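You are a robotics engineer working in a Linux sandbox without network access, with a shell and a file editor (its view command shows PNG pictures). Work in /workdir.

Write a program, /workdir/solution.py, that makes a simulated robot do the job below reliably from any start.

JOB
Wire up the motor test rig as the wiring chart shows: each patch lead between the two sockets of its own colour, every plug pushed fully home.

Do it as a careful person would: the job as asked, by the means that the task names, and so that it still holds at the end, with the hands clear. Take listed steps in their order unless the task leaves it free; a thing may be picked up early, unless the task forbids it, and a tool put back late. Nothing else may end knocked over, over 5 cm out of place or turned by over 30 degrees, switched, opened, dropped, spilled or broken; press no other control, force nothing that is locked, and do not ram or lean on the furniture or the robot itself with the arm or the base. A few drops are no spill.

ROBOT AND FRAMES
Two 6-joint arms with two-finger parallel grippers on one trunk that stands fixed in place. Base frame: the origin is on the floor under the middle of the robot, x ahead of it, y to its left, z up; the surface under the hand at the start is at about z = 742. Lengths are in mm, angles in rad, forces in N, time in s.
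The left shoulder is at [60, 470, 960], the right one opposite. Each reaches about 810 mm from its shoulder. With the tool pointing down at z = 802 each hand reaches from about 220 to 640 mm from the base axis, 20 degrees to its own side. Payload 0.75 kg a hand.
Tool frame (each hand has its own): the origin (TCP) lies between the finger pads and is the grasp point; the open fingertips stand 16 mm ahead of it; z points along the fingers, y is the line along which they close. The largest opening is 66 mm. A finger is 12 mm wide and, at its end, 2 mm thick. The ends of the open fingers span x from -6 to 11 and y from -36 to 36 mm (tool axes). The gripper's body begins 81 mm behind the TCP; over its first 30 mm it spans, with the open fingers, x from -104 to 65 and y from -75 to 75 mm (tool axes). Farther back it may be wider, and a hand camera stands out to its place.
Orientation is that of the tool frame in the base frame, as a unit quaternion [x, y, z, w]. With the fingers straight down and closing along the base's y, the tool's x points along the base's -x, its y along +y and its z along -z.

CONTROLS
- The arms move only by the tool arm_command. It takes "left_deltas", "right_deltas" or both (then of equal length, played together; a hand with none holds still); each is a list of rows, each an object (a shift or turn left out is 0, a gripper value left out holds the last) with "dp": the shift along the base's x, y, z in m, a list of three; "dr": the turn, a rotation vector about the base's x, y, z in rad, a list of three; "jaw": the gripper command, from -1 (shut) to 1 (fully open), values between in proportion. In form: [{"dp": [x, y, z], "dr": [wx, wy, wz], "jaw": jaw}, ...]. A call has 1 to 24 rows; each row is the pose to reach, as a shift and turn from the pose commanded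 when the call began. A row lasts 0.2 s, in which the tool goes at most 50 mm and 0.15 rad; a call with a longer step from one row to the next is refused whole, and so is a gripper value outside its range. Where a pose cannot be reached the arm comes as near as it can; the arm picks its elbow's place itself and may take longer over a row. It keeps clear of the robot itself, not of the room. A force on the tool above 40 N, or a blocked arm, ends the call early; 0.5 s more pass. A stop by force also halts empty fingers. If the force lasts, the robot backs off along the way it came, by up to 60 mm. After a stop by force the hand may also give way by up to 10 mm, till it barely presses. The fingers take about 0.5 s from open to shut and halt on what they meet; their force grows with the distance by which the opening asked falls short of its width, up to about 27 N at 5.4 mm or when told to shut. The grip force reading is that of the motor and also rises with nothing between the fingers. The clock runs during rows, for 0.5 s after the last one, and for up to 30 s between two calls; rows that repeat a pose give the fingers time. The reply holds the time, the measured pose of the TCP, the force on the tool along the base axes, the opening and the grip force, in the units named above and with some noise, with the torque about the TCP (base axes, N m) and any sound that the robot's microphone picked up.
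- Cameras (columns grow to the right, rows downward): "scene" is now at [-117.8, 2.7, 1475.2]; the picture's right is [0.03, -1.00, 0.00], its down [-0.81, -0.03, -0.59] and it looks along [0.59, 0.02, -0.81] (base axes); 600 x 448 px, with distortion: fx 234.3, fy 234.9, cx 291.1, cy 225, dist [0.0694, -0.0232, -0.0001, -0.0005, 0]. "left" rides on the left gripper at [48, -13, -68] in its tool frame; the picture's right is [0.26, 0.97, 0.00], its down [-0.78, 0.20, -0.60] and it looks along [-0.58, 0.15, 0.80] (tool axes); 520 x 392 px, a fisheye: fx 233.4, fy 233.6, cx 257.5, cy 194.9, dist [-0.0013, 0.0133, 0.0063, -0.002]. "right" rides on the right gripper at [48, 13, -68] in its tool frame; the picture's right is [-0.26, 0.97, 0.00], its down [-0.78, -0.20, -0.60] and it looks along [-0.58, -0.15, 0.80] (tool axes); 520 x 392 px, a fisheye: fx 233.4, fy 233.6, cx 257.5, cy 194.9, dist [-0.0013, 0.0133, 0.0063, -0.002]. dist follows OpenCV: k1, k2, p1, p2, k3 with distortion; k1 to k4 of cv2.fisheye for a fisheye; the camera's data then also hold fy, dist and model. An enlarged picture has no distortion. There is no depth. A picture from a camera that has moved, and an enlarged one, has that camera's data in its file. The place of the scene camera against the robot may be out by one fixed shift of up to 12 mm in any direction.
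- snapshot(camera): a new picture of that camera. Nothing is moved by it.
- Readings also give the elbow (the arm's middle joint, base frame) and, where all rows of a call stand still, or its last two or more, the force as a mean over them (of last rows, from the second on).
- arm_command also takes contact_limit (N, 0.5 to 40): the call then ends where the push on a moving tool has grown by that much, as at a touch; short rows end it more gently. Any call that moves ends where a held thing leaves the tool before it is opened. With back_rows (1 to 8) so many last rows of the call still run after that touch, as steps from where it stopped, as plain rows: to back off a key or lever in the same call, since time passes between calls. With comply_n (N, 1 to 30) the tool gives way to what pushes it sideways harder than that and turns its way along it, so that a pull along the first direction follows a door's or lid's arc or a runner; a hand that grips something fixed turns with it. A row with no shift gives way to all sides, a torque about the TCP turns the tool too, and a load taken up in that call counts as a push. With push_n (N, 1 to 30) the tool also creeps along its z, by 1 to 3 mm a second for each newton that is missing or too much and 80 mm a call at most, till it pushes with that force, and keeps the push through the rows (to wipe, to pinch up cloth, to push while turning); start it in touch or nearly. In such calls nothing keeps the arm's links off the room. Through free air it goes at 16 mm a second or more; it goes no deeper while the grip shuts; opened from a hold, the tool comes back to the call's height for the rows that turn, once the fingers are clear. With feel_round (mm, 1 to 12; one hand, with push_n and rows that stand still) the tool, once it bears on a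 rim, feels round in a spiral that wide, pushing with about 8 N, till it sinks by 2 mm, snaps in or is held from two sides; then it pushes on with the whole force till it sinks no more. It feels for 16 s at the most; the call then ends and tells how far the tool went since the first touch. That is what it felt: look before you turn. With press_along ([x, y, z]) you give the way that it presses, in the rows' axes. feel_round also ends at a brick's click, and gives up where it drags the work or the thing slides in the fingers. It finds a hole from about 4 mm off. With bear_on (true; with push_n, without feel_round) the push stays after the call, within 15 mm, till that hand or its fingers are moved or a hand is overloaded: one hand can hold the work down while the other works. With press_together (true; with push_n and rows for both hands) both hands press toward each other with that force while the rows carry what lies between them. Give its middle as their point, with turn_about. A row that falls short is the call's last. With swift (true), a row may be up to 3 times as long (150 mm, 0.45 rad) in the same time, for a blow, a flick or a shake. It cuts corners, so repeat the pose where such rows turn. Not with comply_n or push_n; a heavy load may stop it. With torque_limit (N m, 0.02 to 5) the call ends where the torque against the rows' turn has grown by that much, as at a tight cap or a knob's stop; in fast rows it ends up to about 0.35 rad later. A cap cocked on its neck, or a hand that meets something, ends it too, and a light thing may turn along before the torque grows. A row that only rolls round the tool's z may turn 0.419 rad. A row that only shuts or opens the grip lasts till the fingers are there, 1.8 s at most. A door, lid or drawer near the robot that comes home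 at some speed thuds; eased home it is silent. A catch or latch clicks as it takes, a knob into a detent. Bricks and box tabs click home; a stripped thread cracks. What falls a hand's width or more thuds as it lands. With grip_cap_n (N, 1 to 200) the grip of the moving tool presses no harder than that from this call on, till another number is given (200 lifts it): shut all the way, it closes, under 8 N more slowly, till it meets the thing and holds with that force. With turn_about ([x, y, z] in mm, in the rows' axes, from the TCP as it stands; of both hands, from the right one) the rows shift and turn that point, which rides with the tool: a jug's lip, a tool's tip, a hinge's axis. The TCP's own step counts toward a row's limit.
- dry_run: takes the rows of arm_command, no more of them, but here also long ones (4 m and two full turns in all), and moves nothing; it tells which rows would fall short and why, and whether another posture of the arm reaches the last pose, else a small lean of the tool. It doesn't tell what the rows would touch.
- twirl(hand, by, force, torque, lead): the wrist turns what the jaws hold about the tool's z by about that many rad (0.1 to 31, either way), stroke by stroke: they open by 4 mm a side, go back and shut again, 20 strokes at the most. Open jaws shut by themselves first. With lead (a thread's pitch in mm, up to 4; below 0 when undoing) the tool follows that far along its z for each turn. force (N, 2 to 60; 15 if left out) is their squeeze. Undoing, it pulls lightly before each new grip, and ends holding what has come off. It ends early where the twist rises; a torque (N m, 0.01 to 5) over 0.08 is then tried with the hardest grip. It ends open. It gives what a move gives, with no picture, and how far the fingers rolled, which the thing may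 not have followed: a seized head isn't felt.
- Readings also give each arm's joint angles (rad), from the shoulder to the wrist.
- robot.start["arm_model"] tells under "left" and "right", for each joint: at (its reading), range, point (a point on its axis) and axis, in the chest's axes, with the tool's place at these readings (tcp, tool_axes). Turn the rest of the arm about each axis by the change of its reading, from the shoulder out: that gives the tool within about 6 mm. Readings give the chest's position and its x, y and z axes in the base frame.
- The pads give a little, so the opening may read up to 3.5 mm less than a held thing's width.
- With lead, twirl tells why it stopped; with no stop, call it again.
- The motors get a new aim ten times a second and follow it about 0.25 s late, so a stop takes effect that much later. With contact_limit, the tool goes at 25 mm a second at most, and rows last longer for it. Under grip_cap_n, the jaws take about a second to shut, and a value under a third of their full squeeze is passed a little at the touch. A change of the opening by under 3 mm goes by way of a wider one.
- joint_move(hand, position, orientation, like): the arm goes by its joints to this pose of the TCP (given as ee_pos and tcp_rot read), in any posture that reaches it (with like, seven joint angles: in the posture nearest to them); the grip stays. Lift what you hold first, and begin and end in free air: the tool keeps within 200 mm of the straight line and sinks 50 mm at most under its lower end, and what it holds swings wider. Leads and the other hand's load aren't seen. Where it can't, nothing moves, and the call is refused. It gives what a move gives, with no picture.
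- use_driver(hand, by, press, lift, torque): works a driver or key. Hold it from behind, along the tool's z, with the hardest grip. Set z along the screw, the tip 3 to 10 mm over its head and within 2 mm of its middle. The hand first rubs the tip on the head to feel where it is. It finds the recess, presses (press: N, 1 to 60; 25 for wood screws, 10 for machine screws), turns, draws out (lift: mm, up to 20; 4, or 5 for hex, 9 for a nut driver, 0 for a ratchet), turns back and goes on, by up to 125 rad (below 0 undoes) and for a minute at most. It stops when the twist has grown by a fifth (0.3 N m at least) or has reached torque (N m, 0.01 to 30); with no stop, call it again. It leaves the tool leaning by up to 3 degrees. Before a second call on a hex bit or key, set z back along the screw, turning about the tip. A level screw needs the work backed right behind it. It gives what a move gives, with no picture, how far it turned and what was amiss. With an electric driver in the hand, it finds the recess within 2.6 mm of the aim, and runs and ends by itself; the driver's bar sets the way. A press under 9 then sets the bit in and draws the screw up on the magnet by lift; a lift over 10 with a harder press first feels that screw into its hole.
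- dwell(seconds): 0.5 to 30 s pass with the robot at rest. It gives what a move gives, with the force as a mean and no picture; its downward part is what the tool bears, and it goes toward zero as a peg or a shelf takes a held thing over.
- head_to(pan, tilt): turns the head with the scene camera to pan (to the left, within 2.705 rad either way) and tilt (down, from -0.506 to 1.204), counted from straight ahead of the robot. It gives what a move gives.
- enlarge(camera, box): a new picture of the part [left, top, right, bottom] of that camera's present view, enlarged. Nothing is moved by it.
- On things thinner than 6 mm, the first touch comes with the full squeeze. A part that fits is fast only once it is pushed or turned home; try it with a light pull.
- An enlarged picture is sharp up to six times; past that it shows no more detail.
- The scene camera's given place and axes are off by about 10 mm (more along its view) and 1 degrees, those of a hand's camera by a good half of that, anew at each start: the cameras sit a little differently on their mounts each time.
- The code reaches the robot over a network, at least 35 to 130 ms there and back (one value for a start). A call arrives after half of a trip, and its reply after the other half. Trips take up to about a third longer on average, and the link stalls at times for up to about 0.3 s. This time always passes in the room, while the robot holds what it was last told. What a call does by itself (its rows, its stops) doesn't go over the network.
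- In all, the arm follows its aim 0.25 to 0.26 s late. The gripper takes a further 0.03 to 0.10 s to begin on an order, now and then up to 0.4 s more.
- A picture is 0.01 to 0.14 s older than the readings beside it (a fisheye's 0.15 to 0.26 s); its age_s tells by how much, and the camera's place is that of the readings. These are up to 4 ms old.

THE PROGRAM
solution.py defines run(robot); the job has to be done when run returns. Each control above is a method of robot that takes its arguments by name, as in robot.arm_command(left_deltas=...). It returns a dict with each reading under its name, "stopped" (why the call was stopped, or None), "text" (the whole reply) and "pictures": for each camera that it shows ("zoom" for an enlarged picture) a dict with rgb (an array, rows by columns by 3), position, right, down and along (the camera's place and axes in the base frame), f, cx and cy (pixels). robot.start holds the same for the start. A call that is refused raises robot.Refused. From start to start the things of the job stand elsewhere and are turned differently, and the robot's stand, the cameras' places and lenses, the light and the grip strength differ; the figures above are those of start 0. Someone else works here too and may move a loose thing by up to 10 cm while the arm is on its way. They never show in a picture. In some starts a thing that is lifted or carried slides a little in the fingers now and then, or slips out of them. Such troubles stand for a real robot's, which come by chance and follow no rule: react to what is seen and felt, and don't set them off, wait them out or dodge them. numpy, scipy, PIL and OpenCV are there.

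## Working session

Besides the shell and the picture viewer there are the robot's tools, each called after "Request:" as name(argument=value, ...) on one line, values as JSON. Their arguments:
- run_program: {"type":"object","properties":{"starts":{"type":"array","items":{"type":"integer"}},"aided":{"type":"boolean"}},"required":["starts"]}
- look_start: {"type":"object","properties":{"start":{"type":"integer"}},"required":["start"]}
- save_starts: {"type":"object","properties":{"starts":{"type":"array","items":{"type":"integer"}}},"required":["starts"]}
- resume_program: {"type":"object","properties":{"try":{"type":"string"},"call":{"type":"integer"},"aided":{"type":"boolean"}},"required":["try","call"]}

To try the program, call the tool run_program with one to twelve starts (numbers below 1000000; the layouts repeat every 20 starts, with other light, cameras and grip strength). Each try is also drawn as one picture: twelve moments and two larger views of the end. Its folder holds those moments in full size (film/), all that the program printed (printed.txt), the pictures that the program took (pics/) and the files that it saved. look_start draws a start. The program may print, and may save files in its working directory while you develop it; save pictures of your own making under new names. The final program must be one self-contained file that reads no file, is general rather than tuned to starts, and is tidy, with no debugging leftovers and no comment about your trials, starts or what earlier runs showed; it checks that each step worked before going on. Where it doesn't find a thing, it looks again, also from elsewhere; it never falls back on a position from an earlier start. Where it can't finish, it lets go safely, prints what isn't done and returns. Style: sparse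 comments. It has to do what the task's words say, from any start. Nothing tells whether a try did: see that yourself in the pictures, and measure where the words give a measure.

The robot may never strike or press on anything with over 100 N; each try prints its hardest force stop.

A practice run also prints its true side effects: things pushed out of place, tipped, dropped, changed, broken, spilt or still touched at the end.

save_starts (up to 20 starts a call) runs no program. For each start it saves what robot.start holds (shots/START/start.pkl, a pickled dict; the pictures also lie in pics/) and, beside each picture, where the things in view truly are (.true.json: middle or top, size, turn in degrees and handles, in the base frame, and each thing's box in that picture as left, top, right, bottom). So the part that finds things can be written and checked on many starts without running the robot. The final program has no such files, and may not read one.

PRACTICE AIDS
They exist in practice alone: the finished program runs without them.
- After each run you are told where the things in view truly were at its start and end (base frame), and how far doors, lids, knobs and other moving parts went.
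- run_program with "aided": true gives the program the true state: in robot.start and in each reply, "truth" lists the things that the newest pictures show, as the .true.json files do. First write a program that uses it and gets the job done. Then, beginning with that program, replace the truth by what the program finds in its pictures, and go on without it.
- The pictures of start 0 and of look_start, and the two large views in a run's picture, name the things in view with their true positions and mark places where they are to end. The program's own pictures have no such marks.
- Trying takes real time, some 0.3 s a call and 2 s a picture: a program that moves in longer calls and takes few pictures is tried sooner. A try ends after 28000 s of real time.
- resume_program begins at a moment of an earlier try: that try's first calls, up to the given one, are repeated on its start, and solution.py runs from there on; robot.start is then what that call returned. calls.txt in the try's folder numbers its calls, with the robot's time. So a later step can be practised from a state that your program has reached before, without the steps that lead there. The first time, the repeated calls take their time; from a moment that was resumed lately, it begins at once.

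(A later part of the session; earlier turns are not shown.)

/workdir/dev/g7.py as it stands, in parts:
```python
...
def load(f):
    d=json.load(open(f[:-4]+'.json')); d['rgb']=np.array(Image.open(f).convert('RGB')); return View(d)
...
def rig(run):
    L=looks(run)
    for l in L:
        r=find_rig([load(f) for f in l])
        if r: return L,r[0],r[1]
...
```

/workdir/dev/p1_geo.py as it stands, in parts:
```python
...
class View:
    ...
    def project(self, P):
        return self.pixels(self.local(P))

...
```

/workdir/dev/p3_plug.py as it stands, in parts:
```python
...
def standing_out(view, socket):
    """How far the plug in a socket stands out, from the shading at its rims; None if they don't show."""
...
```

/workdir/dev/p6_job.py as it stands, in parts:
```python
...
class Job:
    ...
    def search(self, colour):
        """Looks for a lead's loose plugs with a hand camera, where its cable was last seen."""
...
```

Request:
run_program(starts=[115,116,117,118,119,120,121,122,123,124,125,126])

```text
start 115: the program ran to its end; ended at 1086 s after 643 calls; force stops 0; side effects: none; picture: runs/034_start115/film.png
truly, at the start (base frame, mm): red patch lead middle [294.0, 128.0, 745.0]; red plug middle [412.0, 110.0, 748.0], turned -113.0 degrees; red plug middle [381.0, 51.0, 748.0], turned -116.0 degrees; black patch lead middle [282.0, 291.0, 745.0]; black plug middle [397.0, 312.0, 748.0], turned -86.0 degrees; black plug middle [391.0, 289.0, 748.0], turned -80.0 degrees; yellow patch lead middle [307.0, -64.0, 744.0]; yellow plug middle [421.0, -56.0, 748.0], turned -97.0 degrees; yellow plug middle [416.0, -98.0, 748.0], turned -97.0 degrees; green patch lead middle [339.0, 239.0, 744.0]; green plug middle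 [452.0, 222.0, 748.0], turned -107.0 degrees; green plug middle [438.0, 182.0, 748.0], turned -110.0 degrees; white patch lead middle [350.0, 71.0, 744.0]; white plug middle [460.0, 72.0, 748.0], turned -109.0 degrees; white plug middle [459.0, 25.0, 748.0], turned -102.0 degrees; blue patch lead middle [278.0, -226.0, 744.0]
truly, at the end (base frame, mm): red patch lead middle [410.0, 121.0, 765.0]; red plug middle [508.0, 220.0, 784.0], turned -90.0 degrees; red plug middle [508.0, 20.0, 784.0], turned -91.0 degrees; black patch lead middle [428.0, 89.0, 770.0]; black plug middle [508.0, -10.0, 784.0], turned -91.0 degrees; black plug middle [508.0, 190.0, 784.0], turned -90.0 degrees; yellow patch lead middle [403.0, 42.0, 767.0]; yellow plug middle [508.0, 105.0, 784.0], turned -90.0 degrees; yellow plug middle [508.0, -40.0, 784.0], turned -90.0 degrees; green patch lead middle [427.0, 33.0, 768.0]; green plug middle [508.0, -70.0, 784.0], turned -91.0 degrees; green plug middle [508.0, 135.0, 784.0], turned -90.0 degrees; white patch lead middle [407.0, -12.0, 767.0]; white plug middle [508.0, 75.0, 784.0], turned -90.0 degrees; white plug middle [508.0, -100.0, 784.0], turned -90.0 degrees; blue patch lead middle [403.0, -218.0, 765.0]
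All nine leads are plugged in.

start 116: the program ran to its end; ended at 891 s after 541 calls; force stops 0; side effects: none; picture: runs/034_start116/film.png
truly, at the start (base frame, mm): red patch lead middle [320.0, 186.0, 744.0]; red plug middle [429.0, 223.0, 748.0], turned -81.0 degrees; red plug middle [434.0, 182.0, 748.0], turned -85.0 degrees; black patch lead middle [377.0, 483.0, 744.0]; black plug middle [484.0, 442.0, 748.0], turned -121.0 degrees; black plug middle [462.0, 406.0, 748.0], turned -121.0 degrees; yellow patch lead middle [284.0, -2.0, 744.0]; yellow plug middle [395.0, 24.0, 748.0], turned -87.0 degrees; yellow plug middle [397.0, -18.0, 748.0], turned -87.0 degrees; green patch lead middle [354.0, 257.0, 744.0]; green plug middle [448.0, 321.0, 748.0], turned -66.0 degrees; green plug middle [465.0, 282.0, 748.0], turned -66.0 degrees; white patch lead middle [305.0, 122.0, 744.0]; white plug middle [414.0, 123.0, 748.0], turned -100.0 degrees; white plug middle [417.0, 84.0, 748.0], turned -105.0 degrees; blue patch lead middle [266.0, -147.0, 744.0]
truly, at the end (base frame, mm): red patch lead middle [410.0, 220.0, 765.0]; red plug middle [508.0, 320.0, 784.0], turned -90.0 degrees; red plug middle [508.0, 120.0, 784.0], turned -90.0 degrees; black patch lead middle [410.0, 191.0, 766.0]; black plug middle [508.0, 290.0, 784.0], turned -90.0 degrees; black plug middle [508.0, 90.0, 784.0], turned -91.0 degrees; yellow patch lead middle [403.0, 133.0, 765.0]; yellow plug middle [508.0, 205.0, 784.0], turned -90.0 degrees; yellow plug middle [508.0, 60.0, 784.0], turned -91.0 degrees; green patch lead middle [428.0, 132.0, 768.0]; green plug middle [508.0, 30.0, 784.0], turned -90.0 degrees; green plug middle [508.0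, 235.0, 784.0], turned -90.0 degrees; white patch lead middle [406.0, 89.0, 764.0]; white plug middle [508.0, 175.0, 784.0], turned -90.0 degrees; white plug middle [508.0, 0.0, 784.0], turned -91.0 degrees; blue patch lead middle [404.0, -119.0, 762.0]
All nine leads are plugged in.

start 117: the program ran to its end; ended at 1040 s after 613 calls; force stops 0; side effects: none; picture: runs/034_start117/film.png
truly, at the start (base frame, mm): red patch lead middle [264.0, 68.0, 744.0]; red plug middle [372.0, 105.0, 748.0], turned -81.0 degrees; red plug middle [379.0, 64.0, 748.0], turned -81.0 degrees; black patch lead middle [340.0, 354.0, 744.0]; black plug middle [446.0, 312.0, 748.0], turned -122.0 degrees; black plug middle [424.0, 276.0, 748.0], turned -122.0 degrees; yellow patch lead middle [287.0, -93.0, 744.0]; yellow plug middle [400.0, -73.0, 748.0], turned -91.0 degrees; yellow plug middle [399.0, -115.0, 748.0], turned -91.0 degrees; green patch lead middle [282.0, 189.0, 744.0]; green plug middle [395.0, 204.0, 748.0], turned -93.0 degrees; green plug middle [393.0, 162.0, 748.0], turned -93.0 degrees; white patch lead middle [278.0, -11.0, 744.0]; white plug middle [391.0, 5.0, 748.0], turned -93.0 degrees; white plug middle [389.0, -37.0, 748.0], turned -93.0 degrees; blue patch lead middle [341.0, -232.0, 744.0]
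truly, at the end (base frame, mm): red patch lead middle [410.0, 121.0, 764.0]; red plug middle [508.0, 220.0, 784.0], turned -90.0 degrees; red plug middle [508.0, 20.0, 784.0], turned -91.0 degrees; black patch lead middle [426.0, 90.0, 768.0]; black plug middle [508.0, -10.0, 784.0], turned -91.0 degrees; black plug middle [508.0, 190.0, 784.0], turned -90.0 degrees; yellow patch lead middle [415.0, 34.0, 771.0]; yellow plug middle [508.0, -40.0, 784.0], turned -90.0 degrees; yellow plug middle [508.0, 105.0, 784.0], turned -90.0 degrees; green patch lead middle [431.0, 32.0, 768.0]; green plug middle [508.0, -70.0, 784.0], turned -91.0 degrees; green plug middle [508.0, 135.0, 784.0], turned -90.0 degrees; white patch lead middle [407.0, -13.0, 763.0]; white plug middle [508.0, 75.0, 784.0], turned -90.0 degrees; white plug middle [508.0, -100.0, 784.0], turned -90.0 degrees; blue patch lead middle [405.0, -229.0, 763.0]
All nine leads are plugged in.

start 118: the program ran to its end; ended at 1006 s after 582 calls; force stops 0; side effects: none; picture: runs/034_start118/film.png
truly, at the start (base frame, mm): red patch lead middle [332.0, 164.0, 744.0]; red plug middle [446.0, 165.0, 748.0], turned -100.0 degrees; red plug middle [439.0, 124.0, 748.0], turned -100.0 degrees; black patch lead middle [254.0, 262.0, 744.0]; black plug middle [352.0, 321.0, 748.0], turned -69.0 degrees; black plug middle [367.0, 282.0, 748.0], turned -69.0 degrees; yellow patch lead middle [320.0, -17.0, 744.0]; yellow plug middle [434.0, -16.0, 748.0], turned -100.0 degrees; yellow plug middle [426.0, -58.0, 748.0], turned -100.0 degrees; green patch lead middle [356.0, 254.0, 748.0]; green plug middle [470.0, 255.0, 748.0], turned -102.0 degrees; green plug middle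 [461.0, 214.0, 748.0], turned -102.0 degrees; white patch lead middle [344.0, 41.0, 744.0]; white plug middle [456.0, 60.0, 748.0], turned -91.0 degrees; white plug middle [456.0, 18.0, 748.0], turned -91.0 degrees; blue patch lead middle [320.0, -217.0, 744.0]
truly, at the end (base frame, mm): red patch lead middle [411.0, 170.0, 764.0]; red plug middle [508.0, 270.0, 784.0], turned -90.0 degrees; red plug middle [508.0, 70.0, 784.0], turned -90.0 degrees; black patch lead middle [427.0, 140.0, 767.0]; black plug middle [508.0, 40.0, 784.0], turned -90.0 degrees; black plug middle [508.0, 240.0, 784.0], turned -90.0 degrees; yellow patch lead middle [403.0, 78.0, 765.0]; yellow plug middle [508.0, 155.0, 784.0], turned -90.0 degrees; yellow plug middle [508.0, 10.0, 784.0], turned -90.0 degrees; green patch lead middle [415.0, 86.0, 781.0]; green plug middle [508.0, -19.0, 784.0], turned -91.0 degrees; green plug middle [508.0, 185.0, 784.0], turned -90.0 degrees; white patch lead middle [408.0, 53.0, 769.0]; white plug middle [508.0, 125.0, 784.0], turned -90.0 degrees; white plug middle [508.0, -50.0, 784.0], turned -90.0 degrees; blue patch lead middle [404.0, -168.0, 763.0]
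All nine leads are plugged in.

start 119: the program ran to its end; ended at 868 s after 524 calls; force stops 0; side effects: none; picture: runs/034_start119/film.png
truly, at the start (base frame, mm): red patch lead middle [315.0, 173.0, 744.0]; red plug middle [430.0, 173.0, 748.0], turned -101.0 degrees; red plug middle [422.0, 131.0, 748.0], turned -101.0 degrees; black patch lead middle [441.0, 352.0, 744.0]; black plug middle [554.0, 373.0, 748.0], turned -90.0 degrees; black plug middle [553.0, 331.0, 748.0], turned -90.0 degrees; yellow patch lead middle [292.0, -21.0, 744.0]; yellow plug middle [403.0, 5.0, 748.0], turned -88.0 degrees; yellow plug middle [405.0, -37.0, 748.0], turned -88.0 degrees; green patch lead middle [347.0, 244.0, 744.0]; green plug middle [449.0, 296.0, 748.0], turned -74.0 degrees; green plug middle [461.0, 256.0, 748.0], turned -74.0 degrees; white patch lead middle [323.0, 71.0, 744.0]; white plug middle [437.0, 80.0, 748.0], turned -96.0 degrees; white plug middle [433.0, 38.0, 748.0], turned -96.0 degrees; blue patch lead middle [324.0, -233.0, 745.0]
truly, at the end (base frame, mm): red patch lead middle [411.0, 169.0, 763.0]; red plug middle [508.0, 270.0, 784.0], turned -90.0 degrees; red plug middle [508.0, 70.0, 784.0], turned -90.0 degrees; black patch lead middle [434.0, 132.0, 771.0]; black plug middle [508.0, 240.0, 784.0], turned -90.0 degrees; black plug middle [508.0, 40.0, 784.0], turned -91.0 degrees; yellow patch lead middle [402.0, 83.0, 770.0]; yellow plug middle [508.0, 155.0, 784.0], turned -90.0 degrees; yellow plug middle [508.0, 10.0, 784.0], turned -91.0 degrees; green patch lead middle [424.0, 83.0, 773.0]; green plug middle [508.0, -20.0, 784.0], turned -91.0 degrees; green plug middle [508.0, 185.0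, 784.0], turned -90.0 degrees; white patch lead middle [407.0, 40.0, 763.0]; white plug middle [508.0, 125.0, 784.0], turned -90.0 degrees; white plug middle [508.0, -50.0, 784.0], turned -91.0 degrees; blue patch lead middle [409.0, -189.0, 763.0]
All nine leads are plugged in.

start 120: the program ran to its end; ended at 1057 s after 634 calls; force stops 1, the hardest at 40 N; side effects: none; picture: runs/034_start120/film.png
truly, at the start (base frame, mm): red patch lead middle [354.0, 150.0, 746.0]; red plug middle [465.0, 140.0, 748.0], turned -100.0 degrees; red plug middle [463.0, 117.0, 748.0], turned -102.0 degrees; black patch lead middle [308.0, 363.0, 744.0]; black plug middle [423.0, 370.0, 748.0], turned -97.0 degrees; black plug middle [417.0, 328.0, 748.0], turned -97.0 degrees; yellow patch lead middle [313.0, -54.0, 744.0]; yellow plug middle [422.0, -19.0, 748.0], turned -83.0 degrees; yellow plug middle [427.0, -61.0, 748.0], turned -83.0 degrees; green patch lead middle [333.0, 207.0, 745.0]; green plug middle [444.0, 245.0, 748.0], turned -80.0 degrees; green plug middle [441.0, 212.0, 748.0], turned -75.0 degrees; white patch lead middle [342.0, 52.0, 744.0]; white plug middle [456.0, 67.0, 748.0], turned -93.0 degrees; white plug middle [453.0, 25.0, 748.0], turned -93.0 degrees; blue patch lead middle [361.0, -247.0, 748.0]
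truly, at the end (base frame, mm): red patch lead middle [411.0, 162.0, 764.0]; red plug middle [508.0, 270.0, 784.0], turned -89.0 degrees; red plug middle [508.0, 70.0, 784.0], turned -90.0 degrees; black patch lead middle [486.0, 180.0, 788.0]; black plug middle [507.0, 40.0, 784.0], turned -91.0 degrees; black plug middle [508.0, 240.0, 784.0], turned -90.0 degrees; yellow patch lead middle [404.0, 79.0, 766.0]; yellow plug middle [508.0, 155.0, 784.0], turned -91.0 degrees; yellow plug middle [508.0, 10.0, 784.0], turned -90.0 degrees; green patch lead middle [440.0, 77.0, 773.0]; green plug middle [508.0, 185.0, 784.0], turned -90.0 degrees; green plug middle [508.0, -20.0, 784.0], turned -91.0 degrees; white patch lead middle [407.0, 38.0, 763.0]; white plug middle [508.0, 125.0, 784.0], turned -90.0 degrees; white plug middle [508.0, -50.0, 784.0], turned -91.0 degrees; blue patch lead middle [404.0, -175.0, 765.0]
All nine leads are plugged in.

start 121: the program ran to its end; ended at 837 s after 526 calls; force stops 0; side effects: none; picture: runs/034_start121/film.png
truly, at the start (base frame, mm): red patch lead middle [336.0, 19.0, 744.0]; red plug middle [445.0, 53.0, 748.0], turned -84.0 degrees; red plug middle [450.0, 11.0, 748.0], turned -84.0 degrees; black patch lead middle [355.0, 227.0, 744.0]; black plug middle [454.0, 284.0, 748.0], turned -71.0 degrees; black plug middle [467.0, 244.0, 748.0], turned -71.0 degrees; yellow patch lead middle [298.0, -123.0, 744.0]; yellow plug middle [411.0, -113.0, 748.0], turned -96.0 degrees; yellow plug middle [407.0, -155.0, 748.0], turned -96.0 degrees; green patch lead middle [277.0, 162.0, 744.0]; green plug middle [390.0, 144.0, 748.0], turned -105.0 degrees; green plug middle [382.0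, 133.0, 748.0], turned -97.0 degrees; white patch lead middle [324.0, -57.0, 744.0]; white plug middle [435.0, -29.0, 748.0], turned -87.0 degrees; white plug middle [438.0, -71.0, 748.0], turned -87.0 degrees; blue patch lead middle [309.0, -293.0, 744.0]
truly, at the end (base frame, mm): red patch lead middle [411.0, 70.0, 763.0]; red plug middle [508.0, 170.0, 784.0], turned -90.0 degrees; red plug middle [508.0, -30.0, 784.0], turned -91.0 degrees; black patch lead middle [472.0, 12.0, 779.0]; black plug middle [508.0, -60.0, 784.0], turned -90.0 degrees; black plug middle [508.0, 140.0, 784.0], turned -90.0 degrees; yellow patch lead middle [418.0, -18.0, 766.0]; yellow plug middle [508.0, -90.0, 784.0], turned -90.0 degrees; yellow plug middle [508.0, 55.0, 784.0], turned -89.0 degrees; green patch lead middle [423.0, -16.0, 776.0]; green plug middle [508.0, -120.0, 784.0], turned -90.0 degrees; green plug middle [508.0, 85.0, 784.0], turned -90.0 degrees; white patch lead middle [406.0, -61.0, 765.0]; white plug middle [508.0, 25.0, 784.0], turned -89.0 degrees; white plug middle [508.0, -150.0, 784.0], turned -90.0 degrees; blue patch lead middle [404.0, -268.0, 763.0]
All nine leads are plugged in.

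start 122: the program ran to its end; ended at 800 s after 495 calls; force stops 0; side effects: none; picture: runs/034_start122/film.png
truly, at the start (base frame, mm): red patch lead middle [281.0, 265.0, 745.0]; red plug middle [399.0, 275.0, 748.0], turned -88.0 degrees; red plug middle [387.0, 235.0, 748.0], turned -94.0 degrees; black patch lead middle [280.0, 454.0, 744.0]; black plug middle [392.0, 431.0, 748.0], turned -112.0 degrees; black plug middle [376.0, 392.0, 748.0], turned -112.0 degrees; yellow patch lead middle [352.0, 82.0, 744.0]; yellow plug middle [466.0, 103.0, 748.0], turned -97.0 degrees; yellow plug middle [461.0, 61.0, 748.0], turned -97.0 degrees; green patch lead middle [357.0, 319.0, 744.0]; green plug middle [453.0, 385.0, 748.0], turned -64.0 degrees; green plug middle [466.0, 344.0, 748.0], turned -66.0 degrees; white patch lead middle [260.0, 133.0, 744.0]; white plug middle [373.0, 152.0, 748.0], turned -91.0 degrees; white plug middle [372.0, 110.0, 748.0], turned -91.0 degrees; blue patch lead middle [317.0, -110.0, 744.0]
truly, at the end (base frame, mm): red patch lead middle [411.0, 270.0, 763.0]; red plug middle [508.0, 370.0, 784.0], turned -90.0 degrees; red plug middle [508.0, 170.0, 784.0], turned -90.0 degrees; black patch lead middle [428.0, 240.0, 768.0]; black plug middle [508.0, 140.0, 784.0], turned -91.0 degrees; black plug middle [508.0, 340.0, 784.0], turned -90.0 degrees; yellow patch lead middle [415.0, 185.0, 764.0]; yellow plug middle [508.0, 110.0, 784.0], turned -91.0 degrees; yellow plug middle [508.0, 255.0, 784.0], turned -90.0 degrees; green patch lead middle [421.0, 182.0, 779.0]; green plug middle [508.0, 80.0, 784.0], turned -91.0 degrees; green plug middle [508.0, 285.0, 784.0], turned -90.0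 degrees; white patch lead middle [406.0, 138.0, 766.0]; white plug middle [508.0, 225.0, 784.0], turned -90.0 degrees; white plug middle [508.0, 50.0, 784.0], turned -90.0 degrees; blue patch lead middle [403.0, -67.0, 764.0]
All nine leads are plugged in.

start 123: the program ran to its end; ended at 811 s after 505 calls; force stops 0; side effects: none; picture: runs/034_start123/film.png
truly, at the start (base frame, mm): red patch lead middle [269.0, 55.0, 744.0]; red plug middle [371.0, 107.0, 748.0], turned -74.0 degrees; red plug middle [383.0, 67.0, 748.0], turned -74.0 degrees; black patch lead middle [336.0, 223.0, 744.0]; black plug middle [431.0, 287.0, 748.0], turned -66.0 degrees; black plug middle [448.0, 248.0, 748.0], turned -66.0 degrees; yellow patch lead middle [321.0, -60.0, 744.0]; yellow plug middle [435.0, -65.0, 748.0], turned -103.0 degrees; yellow plug middle [425.0, -106.0, 748.0], turned -103.0 degrees; green patch lead middle [286.0, 186.0, 746.0]; green plug middle [401.0, 204.0, 748.0], turned -92.0 degrees; green plug middle [395.0, 162.0, 748.0], turned -89.0 degrees; white patch lead middle [350.0, 17.0, 744.0]; white plug middle [466.0, 19.0, 748.0], turned -116.0 degrees; white plug middle [448.0, -19.0, 748.0], turned -116.0 degrees; blue patch lead middle [277.0, -235.0, 744.0]
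truly, at the end (base frame, mm): red patch lead middle [410.0, 121.0, 765.0]; red plug middle [508.0, 220.0, 784.0], turned -90.0 degrees; red plug middle [508.0, 21.0, 784.0], turned -91.0 degrees; black patch lead middle [427.0, 90.0, 769.0]; black plug middle [508.0, -9.0, 784.0], turned -91.0 degrees; black plug middle [508.0, 190.0, 784.0], turned -90.0 degrees; yellow patch lead middle [403.0, 34.0, 766.0]; yellow plug middle [508.0, 105.0, 784.0], turned -90.0 degrees; yellow plug middle [508.0, -40.0, 784.0], turned -90.0 degrees; green patch lead middle [429.0, 33.0, 768.0]; green plug middle [508.0, -69.0, 784.0], turned -91.0 degrees; green plug middle [508.0, 135.0, 784.0], turned -90.0 degrees; white patch lead middle [408.0, -16.0, 764.0]; white plug middle [508.0, 75.0, 784.0], turned -90.0 degrees; white plug middle [508.0, -100.0, 784.0], turned -90.0 degrees; blue patch lead middle [404.0, -213.0, 765.0]
All nine leads are plugged in.

start 124: the program ran to its end; ended at 1002 s after 590 calls; force stops 0; side effects: none; picture: runs/034_start124/film.png
truly, at the start (base frame, mm): red patch lead middle [285.0, 149.0, 745.0]; red plug middle [397.0, 168.0, 748.0], turned -92.0 degrees; red plug middle [397.0, 126.0, 748.0], turned -91.0 degrees; black patch lead middle [331.0, 383.0, 744.0]; black plug middle [445.0, 383.0, 748.0], turned -101.0 degrees; black plug middle [437.0, 342.0, 748.0], turned -101.0 degrees; yellow patch lead middle [307.0, -30.0, 744.0]; yellow plug middle [417.0, 3.0, 748.0], turned -84.0 degrees; yellow plug middle [421.0, -39.0, 748.0], turned -84.0 degrees; green patch lead middle [319.0, 213.0, 744.0]; green plug middle [429.0, 246.0, 748.0], turned -84.0 degrees; green plug middle [433.0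, 205.0, 748.0], turned -84.0 degrees; white patch lead middle [358.0, 120.0, 744.0]; white plug middle [470.0, 146.0, 748.0], turned -88.0 degrees; white plug middle [471.0, 104.0, 748.0], turned -88.0 degrees; blue patch lead middle [276.0, -242.0, 744.0]
truly, at the end (base frame, mm): red patch lead middle [410.0, 171.0, 765.0]; red plug middle [508.0, 270.0, 784.0], turned -90.0 degrees; red plug middle [508.0, 71.0, 784.0], turned -91.0 degrees; black patch lead middle [427.0, 140.0, 767.0]; black plug middle [508.0, 41.0, 784.0], turned -91.0 degrees; black plug middle [508.0, 240.0, 784.0], turned -90.0 degrees; yellow patch lead middle [403.0, 85.0, 765.0]; yellow plug middle [508.0, 155.0, 784.0], turned -90.0 degrees; yellow plug middle [508.0, 11.0, 784.0], turned -91.0 degrees; green patch lead middle [430.0, 83.0, 767.0]; green plug middle [508.0, -19.0, 784.0], turned -91.0 degrees; green plug middle [508.0, 185.0, 784.0], turned -90.0 degrees; white patch lead middle [407.0, 38.0, 764.0]; white plug middle [508.0, 125.0, 784.0], turned -90.0 degrees; white plug middle [508.0, -50.0, 784.0], turned -90.0 degrees; blue patch lead middle [404.0, -169.0, 764.0]
All nine leads are plugged in.

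start 125: the program ran to its end; ended at 827 s after 495 calls; force stops 0; side effects: none; picture: runs/034_start125/film.png
truly, at the start (base frame, mm): red patch lead middle [342.0, 259.0, 744.0]; red plug middle [456.0, 265.0, 748.0], turned -98.0 degrees; red plug middle [451.0, 223.0, 748.0], turned -98.0 degrees; black patch lead middle [331.0, 488.0, 744.0]; black plug middle [436.0, 444.0, 748.0], turned -123.0 degrees; black plug middle [413.0, 408.0, 748.0], turned -123.0 degrees; yellow patch lead middle [361.0, 78.0, 744.0]; yellow plug middle [472.0, 105.0, 748.0], turned -87.0 degrees; yellow plug middle [474.0, 63.0, 748.0], turned -87.0 degrees; green patch lead middle [275.0, 344.0, 744.0]; green plug middle [390.0, 350.0, 748.0], turned -98.0 degrees; green plug middle [384.0, 308.0, 748.0], turned -98.0 degrees; white patch lead middle [283.0, 143.0, 744.0]; white plug middle [391.0, 179.0, 748.0], turned -82.0 degrees; white plug middle [397.0, 137.0, 748.0], turned -82.0 degrees; blue patch lead middle [283.0, -135.0, 744.0]
truly, at the end (base frame, mm): red patch lead middle [411.0, 270.0, 762.0]; red plug middle [508.0, 370.0, 784.0], turned -90.0 degrees; red plug middle [508.0, 170.0, 784.0], turned -90.0 degrees; black patch lead middle [435.0, 235.0, 773.0]; black plug middle [508.0, 340.0, 784.0], turned -90.0 degrees; black plug middle [508.0, 140.0, 784.0], turned -90.0 degrees; yellow patch lead middle [417.0, 184.0, 763.0]; yellow plug middle [508.0, 110.0, 784.0], turned -91.0 degrees; yellow plug middle [508.0, 255.0, 784.0], turned -90.0 degrees; green patch lead middle [440.0, 177.0, 772.0]; green plug middle [508.0, 285.0, 784.0], turned -90.0 degrees; green plug middle [508.0, 80.0, 784.0], turned -91.0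 degrees; white patch lead middle [405.0, 139.0, 772.0]; white plug middle [508.0, 225.0, 784.0], turned -91.0 degrees; white plug middle [508.0, 50.0, 784.0], turned -90.0 degrees; blue patch lead middle [403.0, -68.0, 764.0]
All nine leads are plugged in.

start 126: the program ran to its end; ended at 1203 s after 696 calls; force stops 0; side effects: none; picture: runs/034_start126/film.png
truly, at the start (base frame, mm): red patch lead middle [279.0, 121.0, 744.0]; red plug middle [392.0, 104.0, 748.0], turned -110.0 degrees; red plug middle [378.0, 64.0, 748.0], turned -110.0 degrees; black patch lead middle [441.0, 283.0, 744.0]; black plug middle [546.0, 329.0, 748.0], turned -77.0 degrees; black plug middle [555.0, 288.0, 748.0], turned -77.0 degrees; yellow patch lead middle [338.0, -139.0, 745.0]; yellow plug middle [426.0, -67.0, 748.0], turned -65.0 degrees; yellow plug middle [448.0, -103.0, 748.0], turned -61.0 degrees; green patch lead middle [350.0, 234.0, 744.0]; green plug middle [458.0, 195.0, 748.0], turned -121.0 degrees; green plug middle [436.0, 158.0, 748.0], turned -121.0 degrees; white patch lead middle [356.0, -16.0, 744.0]; white plug middle [465.0, 19.0, 748.0], turned -83.0 degrees; white plug middle [471.0, -23.0, 748.0], turned -83.0 degrees; blue patch lead middle [292.0, -203.0, 746.0]
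truly, at the end (base frame, mm): red patch lead middle [410.0, 121.0, 764.0]; red plug middle [508.0, 220.0, 784.0], turned -90.0 degrees; red plug middle [508.0, 20.0, 784.0], turned -91.0 degrees; black patch lead middle [433.0, 79.0, 772.0]; black plug middle [508.0, 190.0, 784.0], turned -90.0 degrees; black plug middle [508.0, -10.0, 784.0], turned -91.0 degrees; yellow patch lead middle [441.0, -12.0, 777.0]; yellow plug middle [508.0, -40.0, 784.0], turned -90.0 degrees; yellow plug middle [508.0, 105.0, 784.0], turned -89.0 degrees; green patch lead middle [430.0, 32.0, 765.0]; green plug middle [508.0, -70.0, 784.0], turned -91.0 degrees; green plug middle [508.0, 135.0, 784.0], turned -90.0 degrees; white patch lead middle [408.0, -15.0, 761.0]; white plug middle [508.0, 75.0, 784.0], turned -90.0 degrees; white plug middle [508.0, -100.0, 784.0], turned -90.0 degrees; blue patch lead middle [439.0, -166.0, 778.0]
All nine leads are plugged in.
```

```bash
cd /workdir && python3 dev/g7.py 034_start{115,116,117,118,119,120} && cp view/b.png view/c.png && python3 dev/g7.py 034_start{121,122,123,124,125,126}; grep -i -n "stop\|thud\|slip\|left the tool" runs/034_start120/calls.txt | head; head -5 runs/034_start120/calls.txt
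```

```text
1 3.2 s arm_command
2 6.1 s arm_command
3 7.2 s head_to
4 7.3 s snapshot
5 7.3 s enlarge
```

View /workdir/view/c.png

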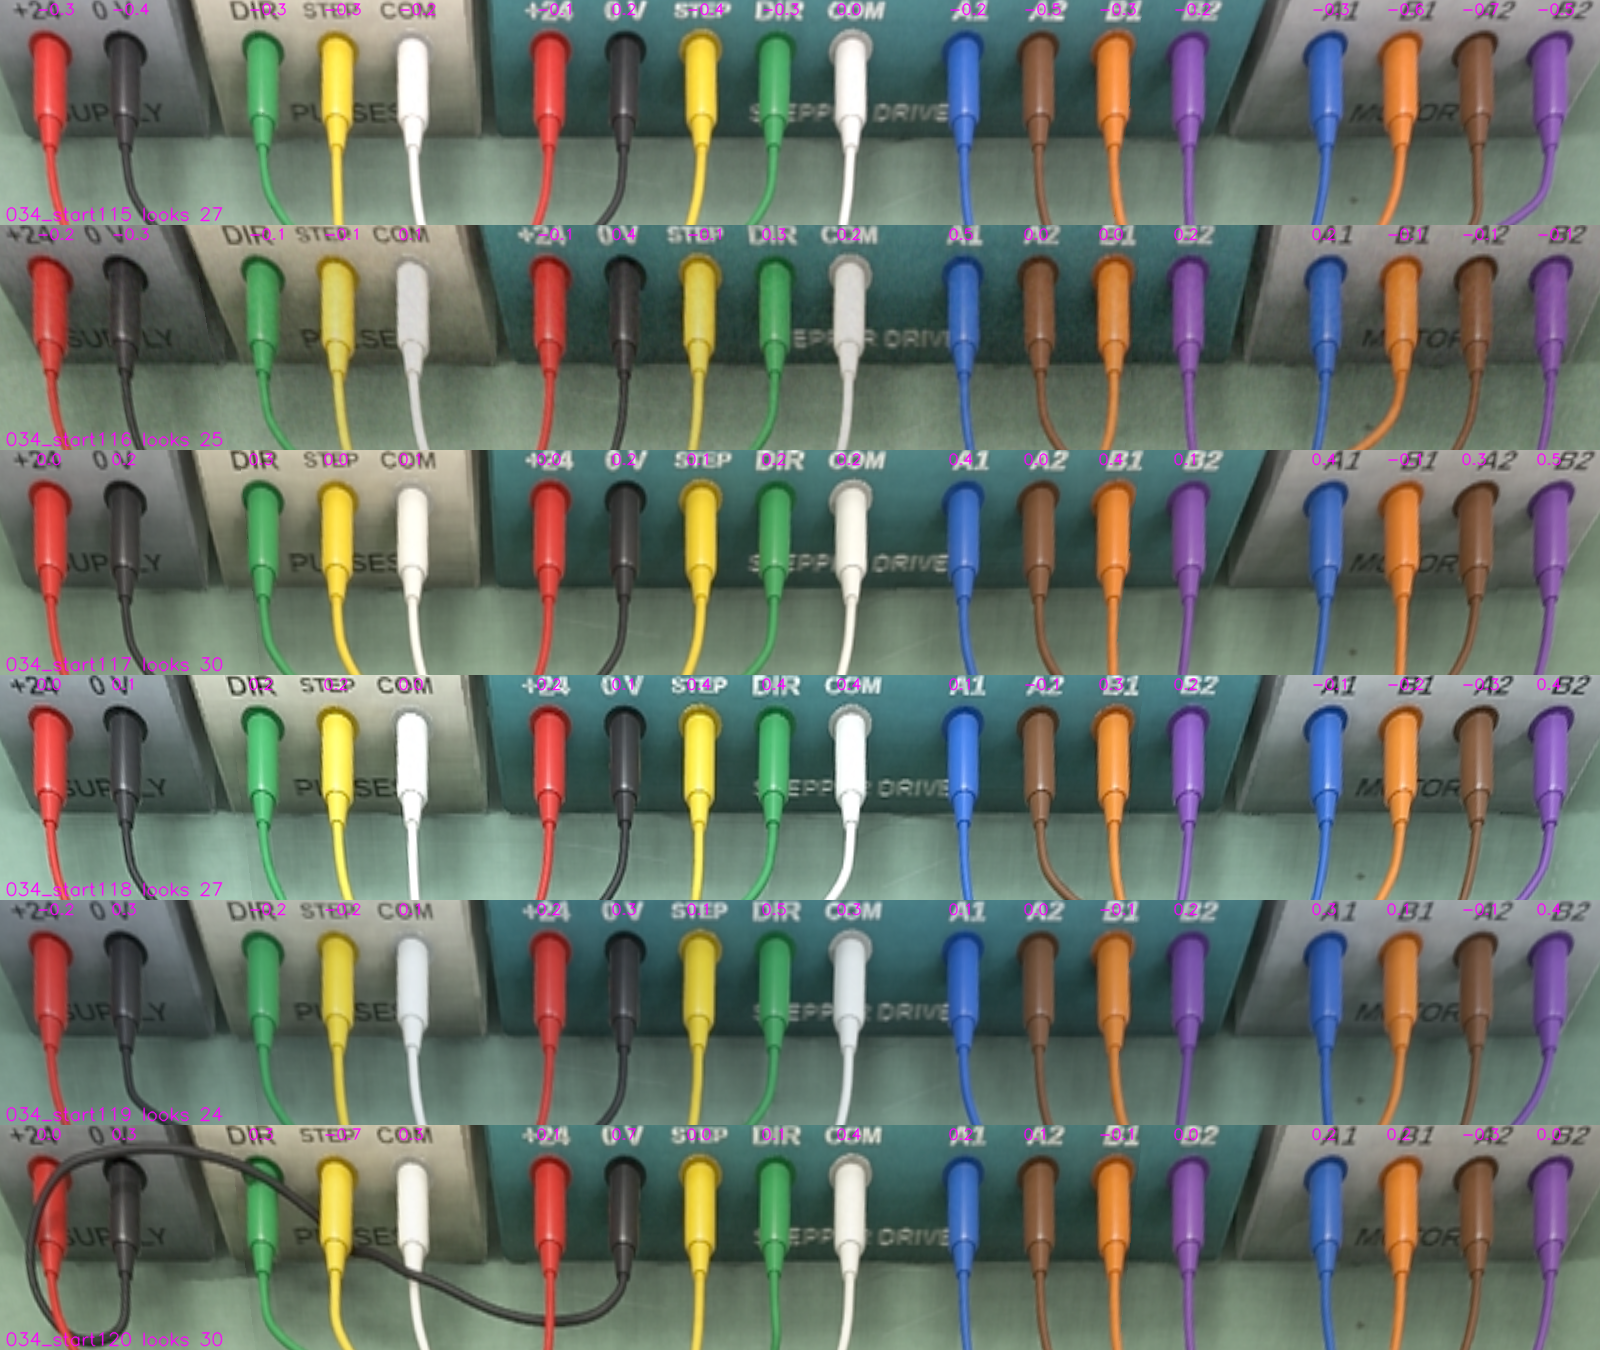

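View /workdir/view/b.png

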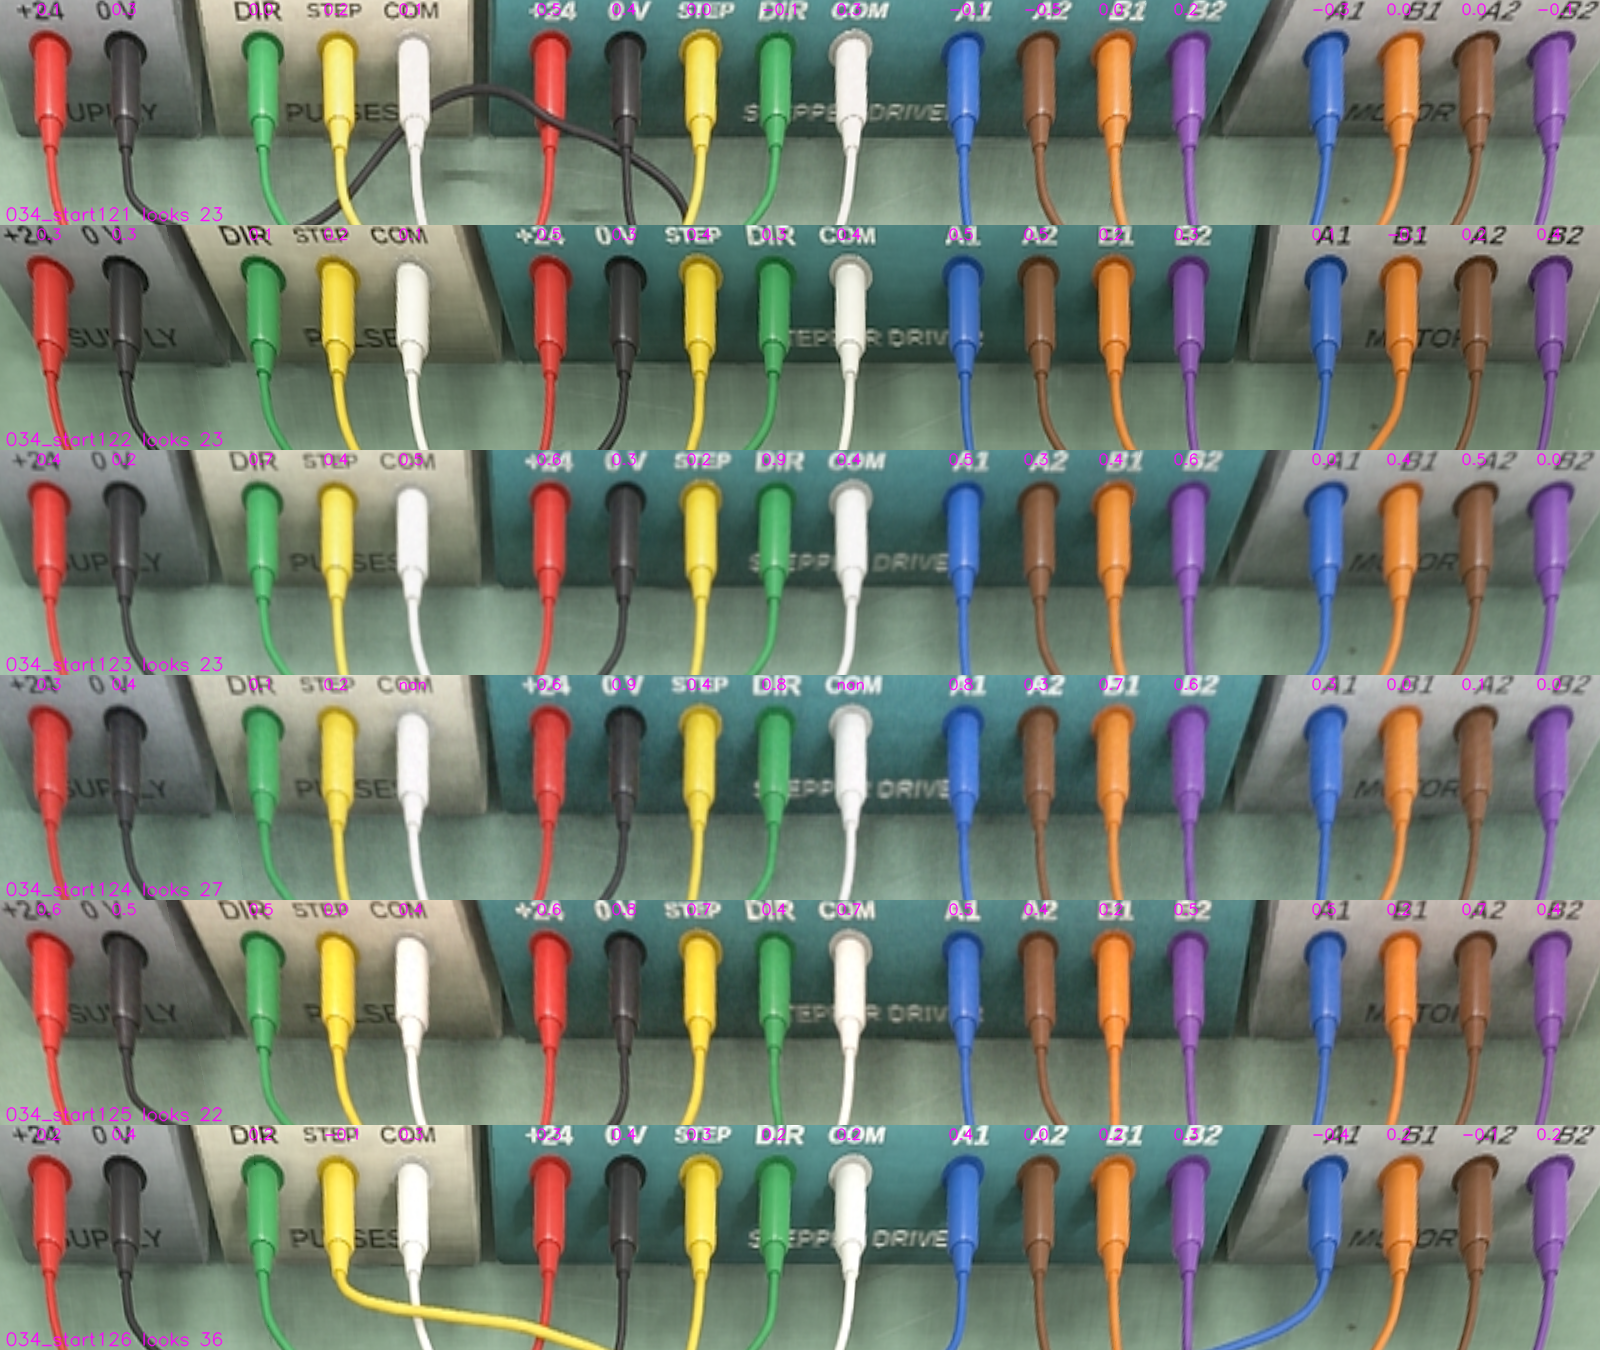

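```bash
cd /workdir; cat runs/034_start120/printed.txt; python3 - <<'E'
import sys; sys.path.insert(0,'dev')
from g7 import *
L,S,eye=rig('034_start120')
calls={int(l.split()[0]):l.split()[1] for l in open('runs/034_start120/calls.txt')}
for l in L[1:]:
    views=[load(f) for f in l]
    for v in views: v.T=eye
    out=[]
    for k,s in enumerate(S):
        v=min(views,key=lambda v: np.abs(v.project(s)/v.rgb.shape[1::-1]-0.5).max())
        st=standing_out(v,s); out.append('  . ' if st is None else '%4.1f'%st)
    n=int(re.search(r'(\d+)_zoom',l[0]).group(1))
    print(n,calls.get(n),' '.join(out))
E
```

```text
All nine leads are plugged in.
42 75.2   .    .    .    .   6.0   .    .    .    .    .    .    .    .    .    .    .    .    . 
69 121.9   .    .    .    .   6.2   .    .    .    .    .    .    .    .    .    .    .    .    . 
91 162.4   .    .    .    .   6.1   .    .    .    .    .    .    .    .    .    .    .    .    . 
116 206.8   .    .    .    .   6.1   .    .    .    .    .    .    .    .    .    .    .    .    . 
142 249.7   .    .    .    .  -0.2   .    .    .    .    .    .    .    .    .    .    .    .    . 
168 299.9   .    .    .    .  -0.1   .    .    .    .   0.2   .    .    .    .    .    .    .    . 
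190 335.1   .    .    .    .  -0.1   .    .    .    .   0.3   .    .    .    .    .    .    .    . 
214 374.4   .   0.0   .    .  -0.1   .    .    .    .   0.3   .    .    .    .    .    .    .    . 
238 412.0   .   0.1   .    .  -0.1   .  -0.2   .    .   0.4   .    .    .    .    .    .    .    . 
263 451.3   .   0.0   .    .  -0.1 -0.2  0.6   .    .   0.3   .    .    .    .    .    .    .    . 
289 498.1 -0.3  0.5   .   0.6  0.1 -0.4  0.9   .    .   0.3   .    .    .    .    .    .    .    . 
314 538.9 -0.1 -0.7 -0.1  5.7  0.2 -0.3  1.0   .    .   0.3   .    .    .    .    .    .    .    . 
340 582.5  0.0 -0.4 -0.1  5.7  0.3 -0.1  1.0   .   0.1  0.2   .    .    .    .    .    .    .    . 
364 626.8  0.2  0.1 -0.5  1.8  0.5  0.0  0.7   .  -0.1  0.2   .    .    .    .    .    .    .    . 
388 666.6  0.3  0.1 -0.6  1.9  0.5 -0.1  0.7  0.0  0.0  0.3   .    .    .    .    .    .    .    . 
409 700.9  0.0  0.1 -0.4  1.9  0.6  0.2  0.7 -0.1 -0.1  0.3   .    .    .    .    .    .    .    . 
432 733.5  0.0  0.1 -0.4  1.9  0.5 -0.1  0.7 -0.1  0.0  0.2 -0.2   .    .    .    .    .    .    . 
455 768.2  0.3  0.1 -0.4  1.9  0.5  0.1  0.7  0.0  0.0  0.2 -0.1   .    .    .  -0.2   .    .    . 
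478 812.9  0.3  0.1 -0.6  2.0  0.5 -0.1  0.7  0.0  0.0  0.3 -0.2   .    .  -0.2  0.0   .    .    . 
501 849.7  0.3  0.1 -0.6  1.9  0.5 -0.1  0.7  0.0  0.0  0.2  0.0   .    .  -0.1 -0.1   .    .  -0.3
520 877.0  0.2  0.1 -0.6  2.0  0.5 -0.1  0.7  0.0  0.0  0.3 -0.1   .    .  -0.1  0.0   .    .   0.0
544 916.9 -0.1  0.0 -0.4  1.9  0.5 -0.1  0.7  0.0  0.0  0.3  0.0   .    .  -0.1  0.0 -0.2   .   0.0
567 953.6  0.2  0.0 -0.4  2.0  0.5 -0.1  0.7  0.0  0.0  0.2  0.1   .  -0.2  0.0  0.0  0.3   .  -0.3
590 987.5  0.3  0.1 -0.4  1.9  0.6  0.0  0.7  0.0  0.0  0.2  0.0 -0.4 -0.1  0.0  0.0  0.2   .   0.0
613 1028.8  0.0  0.1 -0.5  1.9  0.5 -0.1  0.7  0.0  0.0  0.3  0.0  0.1 -0.1  0.0  0.1  0.3 -0.3 -0.1
629 1051.9 -0.1  0.3 -0.5  2.3  0.5  0.0  0.7 -0.1  0.0  0.4  0.1  0.0 -0.1  0.0  0.2  0.3 -0.3 -0.1
647 None -0.1  0.5 -0.6  2.0  0.5  0.0  0.7  0.0  0.0  0.2  0.1  0.1 -0.1  0.0  0.1  0.3 -0.3 -0.1
662 None  0.1  0.5  0.2  5.9  0.6 -0.1  0.6  0.0  0.1  0.2  0.0  0.1 -0.1  0.0  0.0  0.3 -0.3 -0.1
685 None  0.0  0.3  0.3 -0.7  0.3  0.1  0.7  0.0  0.1  0.4  0.2  0.1 -0.1  0.0  0.2  0.2 -0.3  0.0
```

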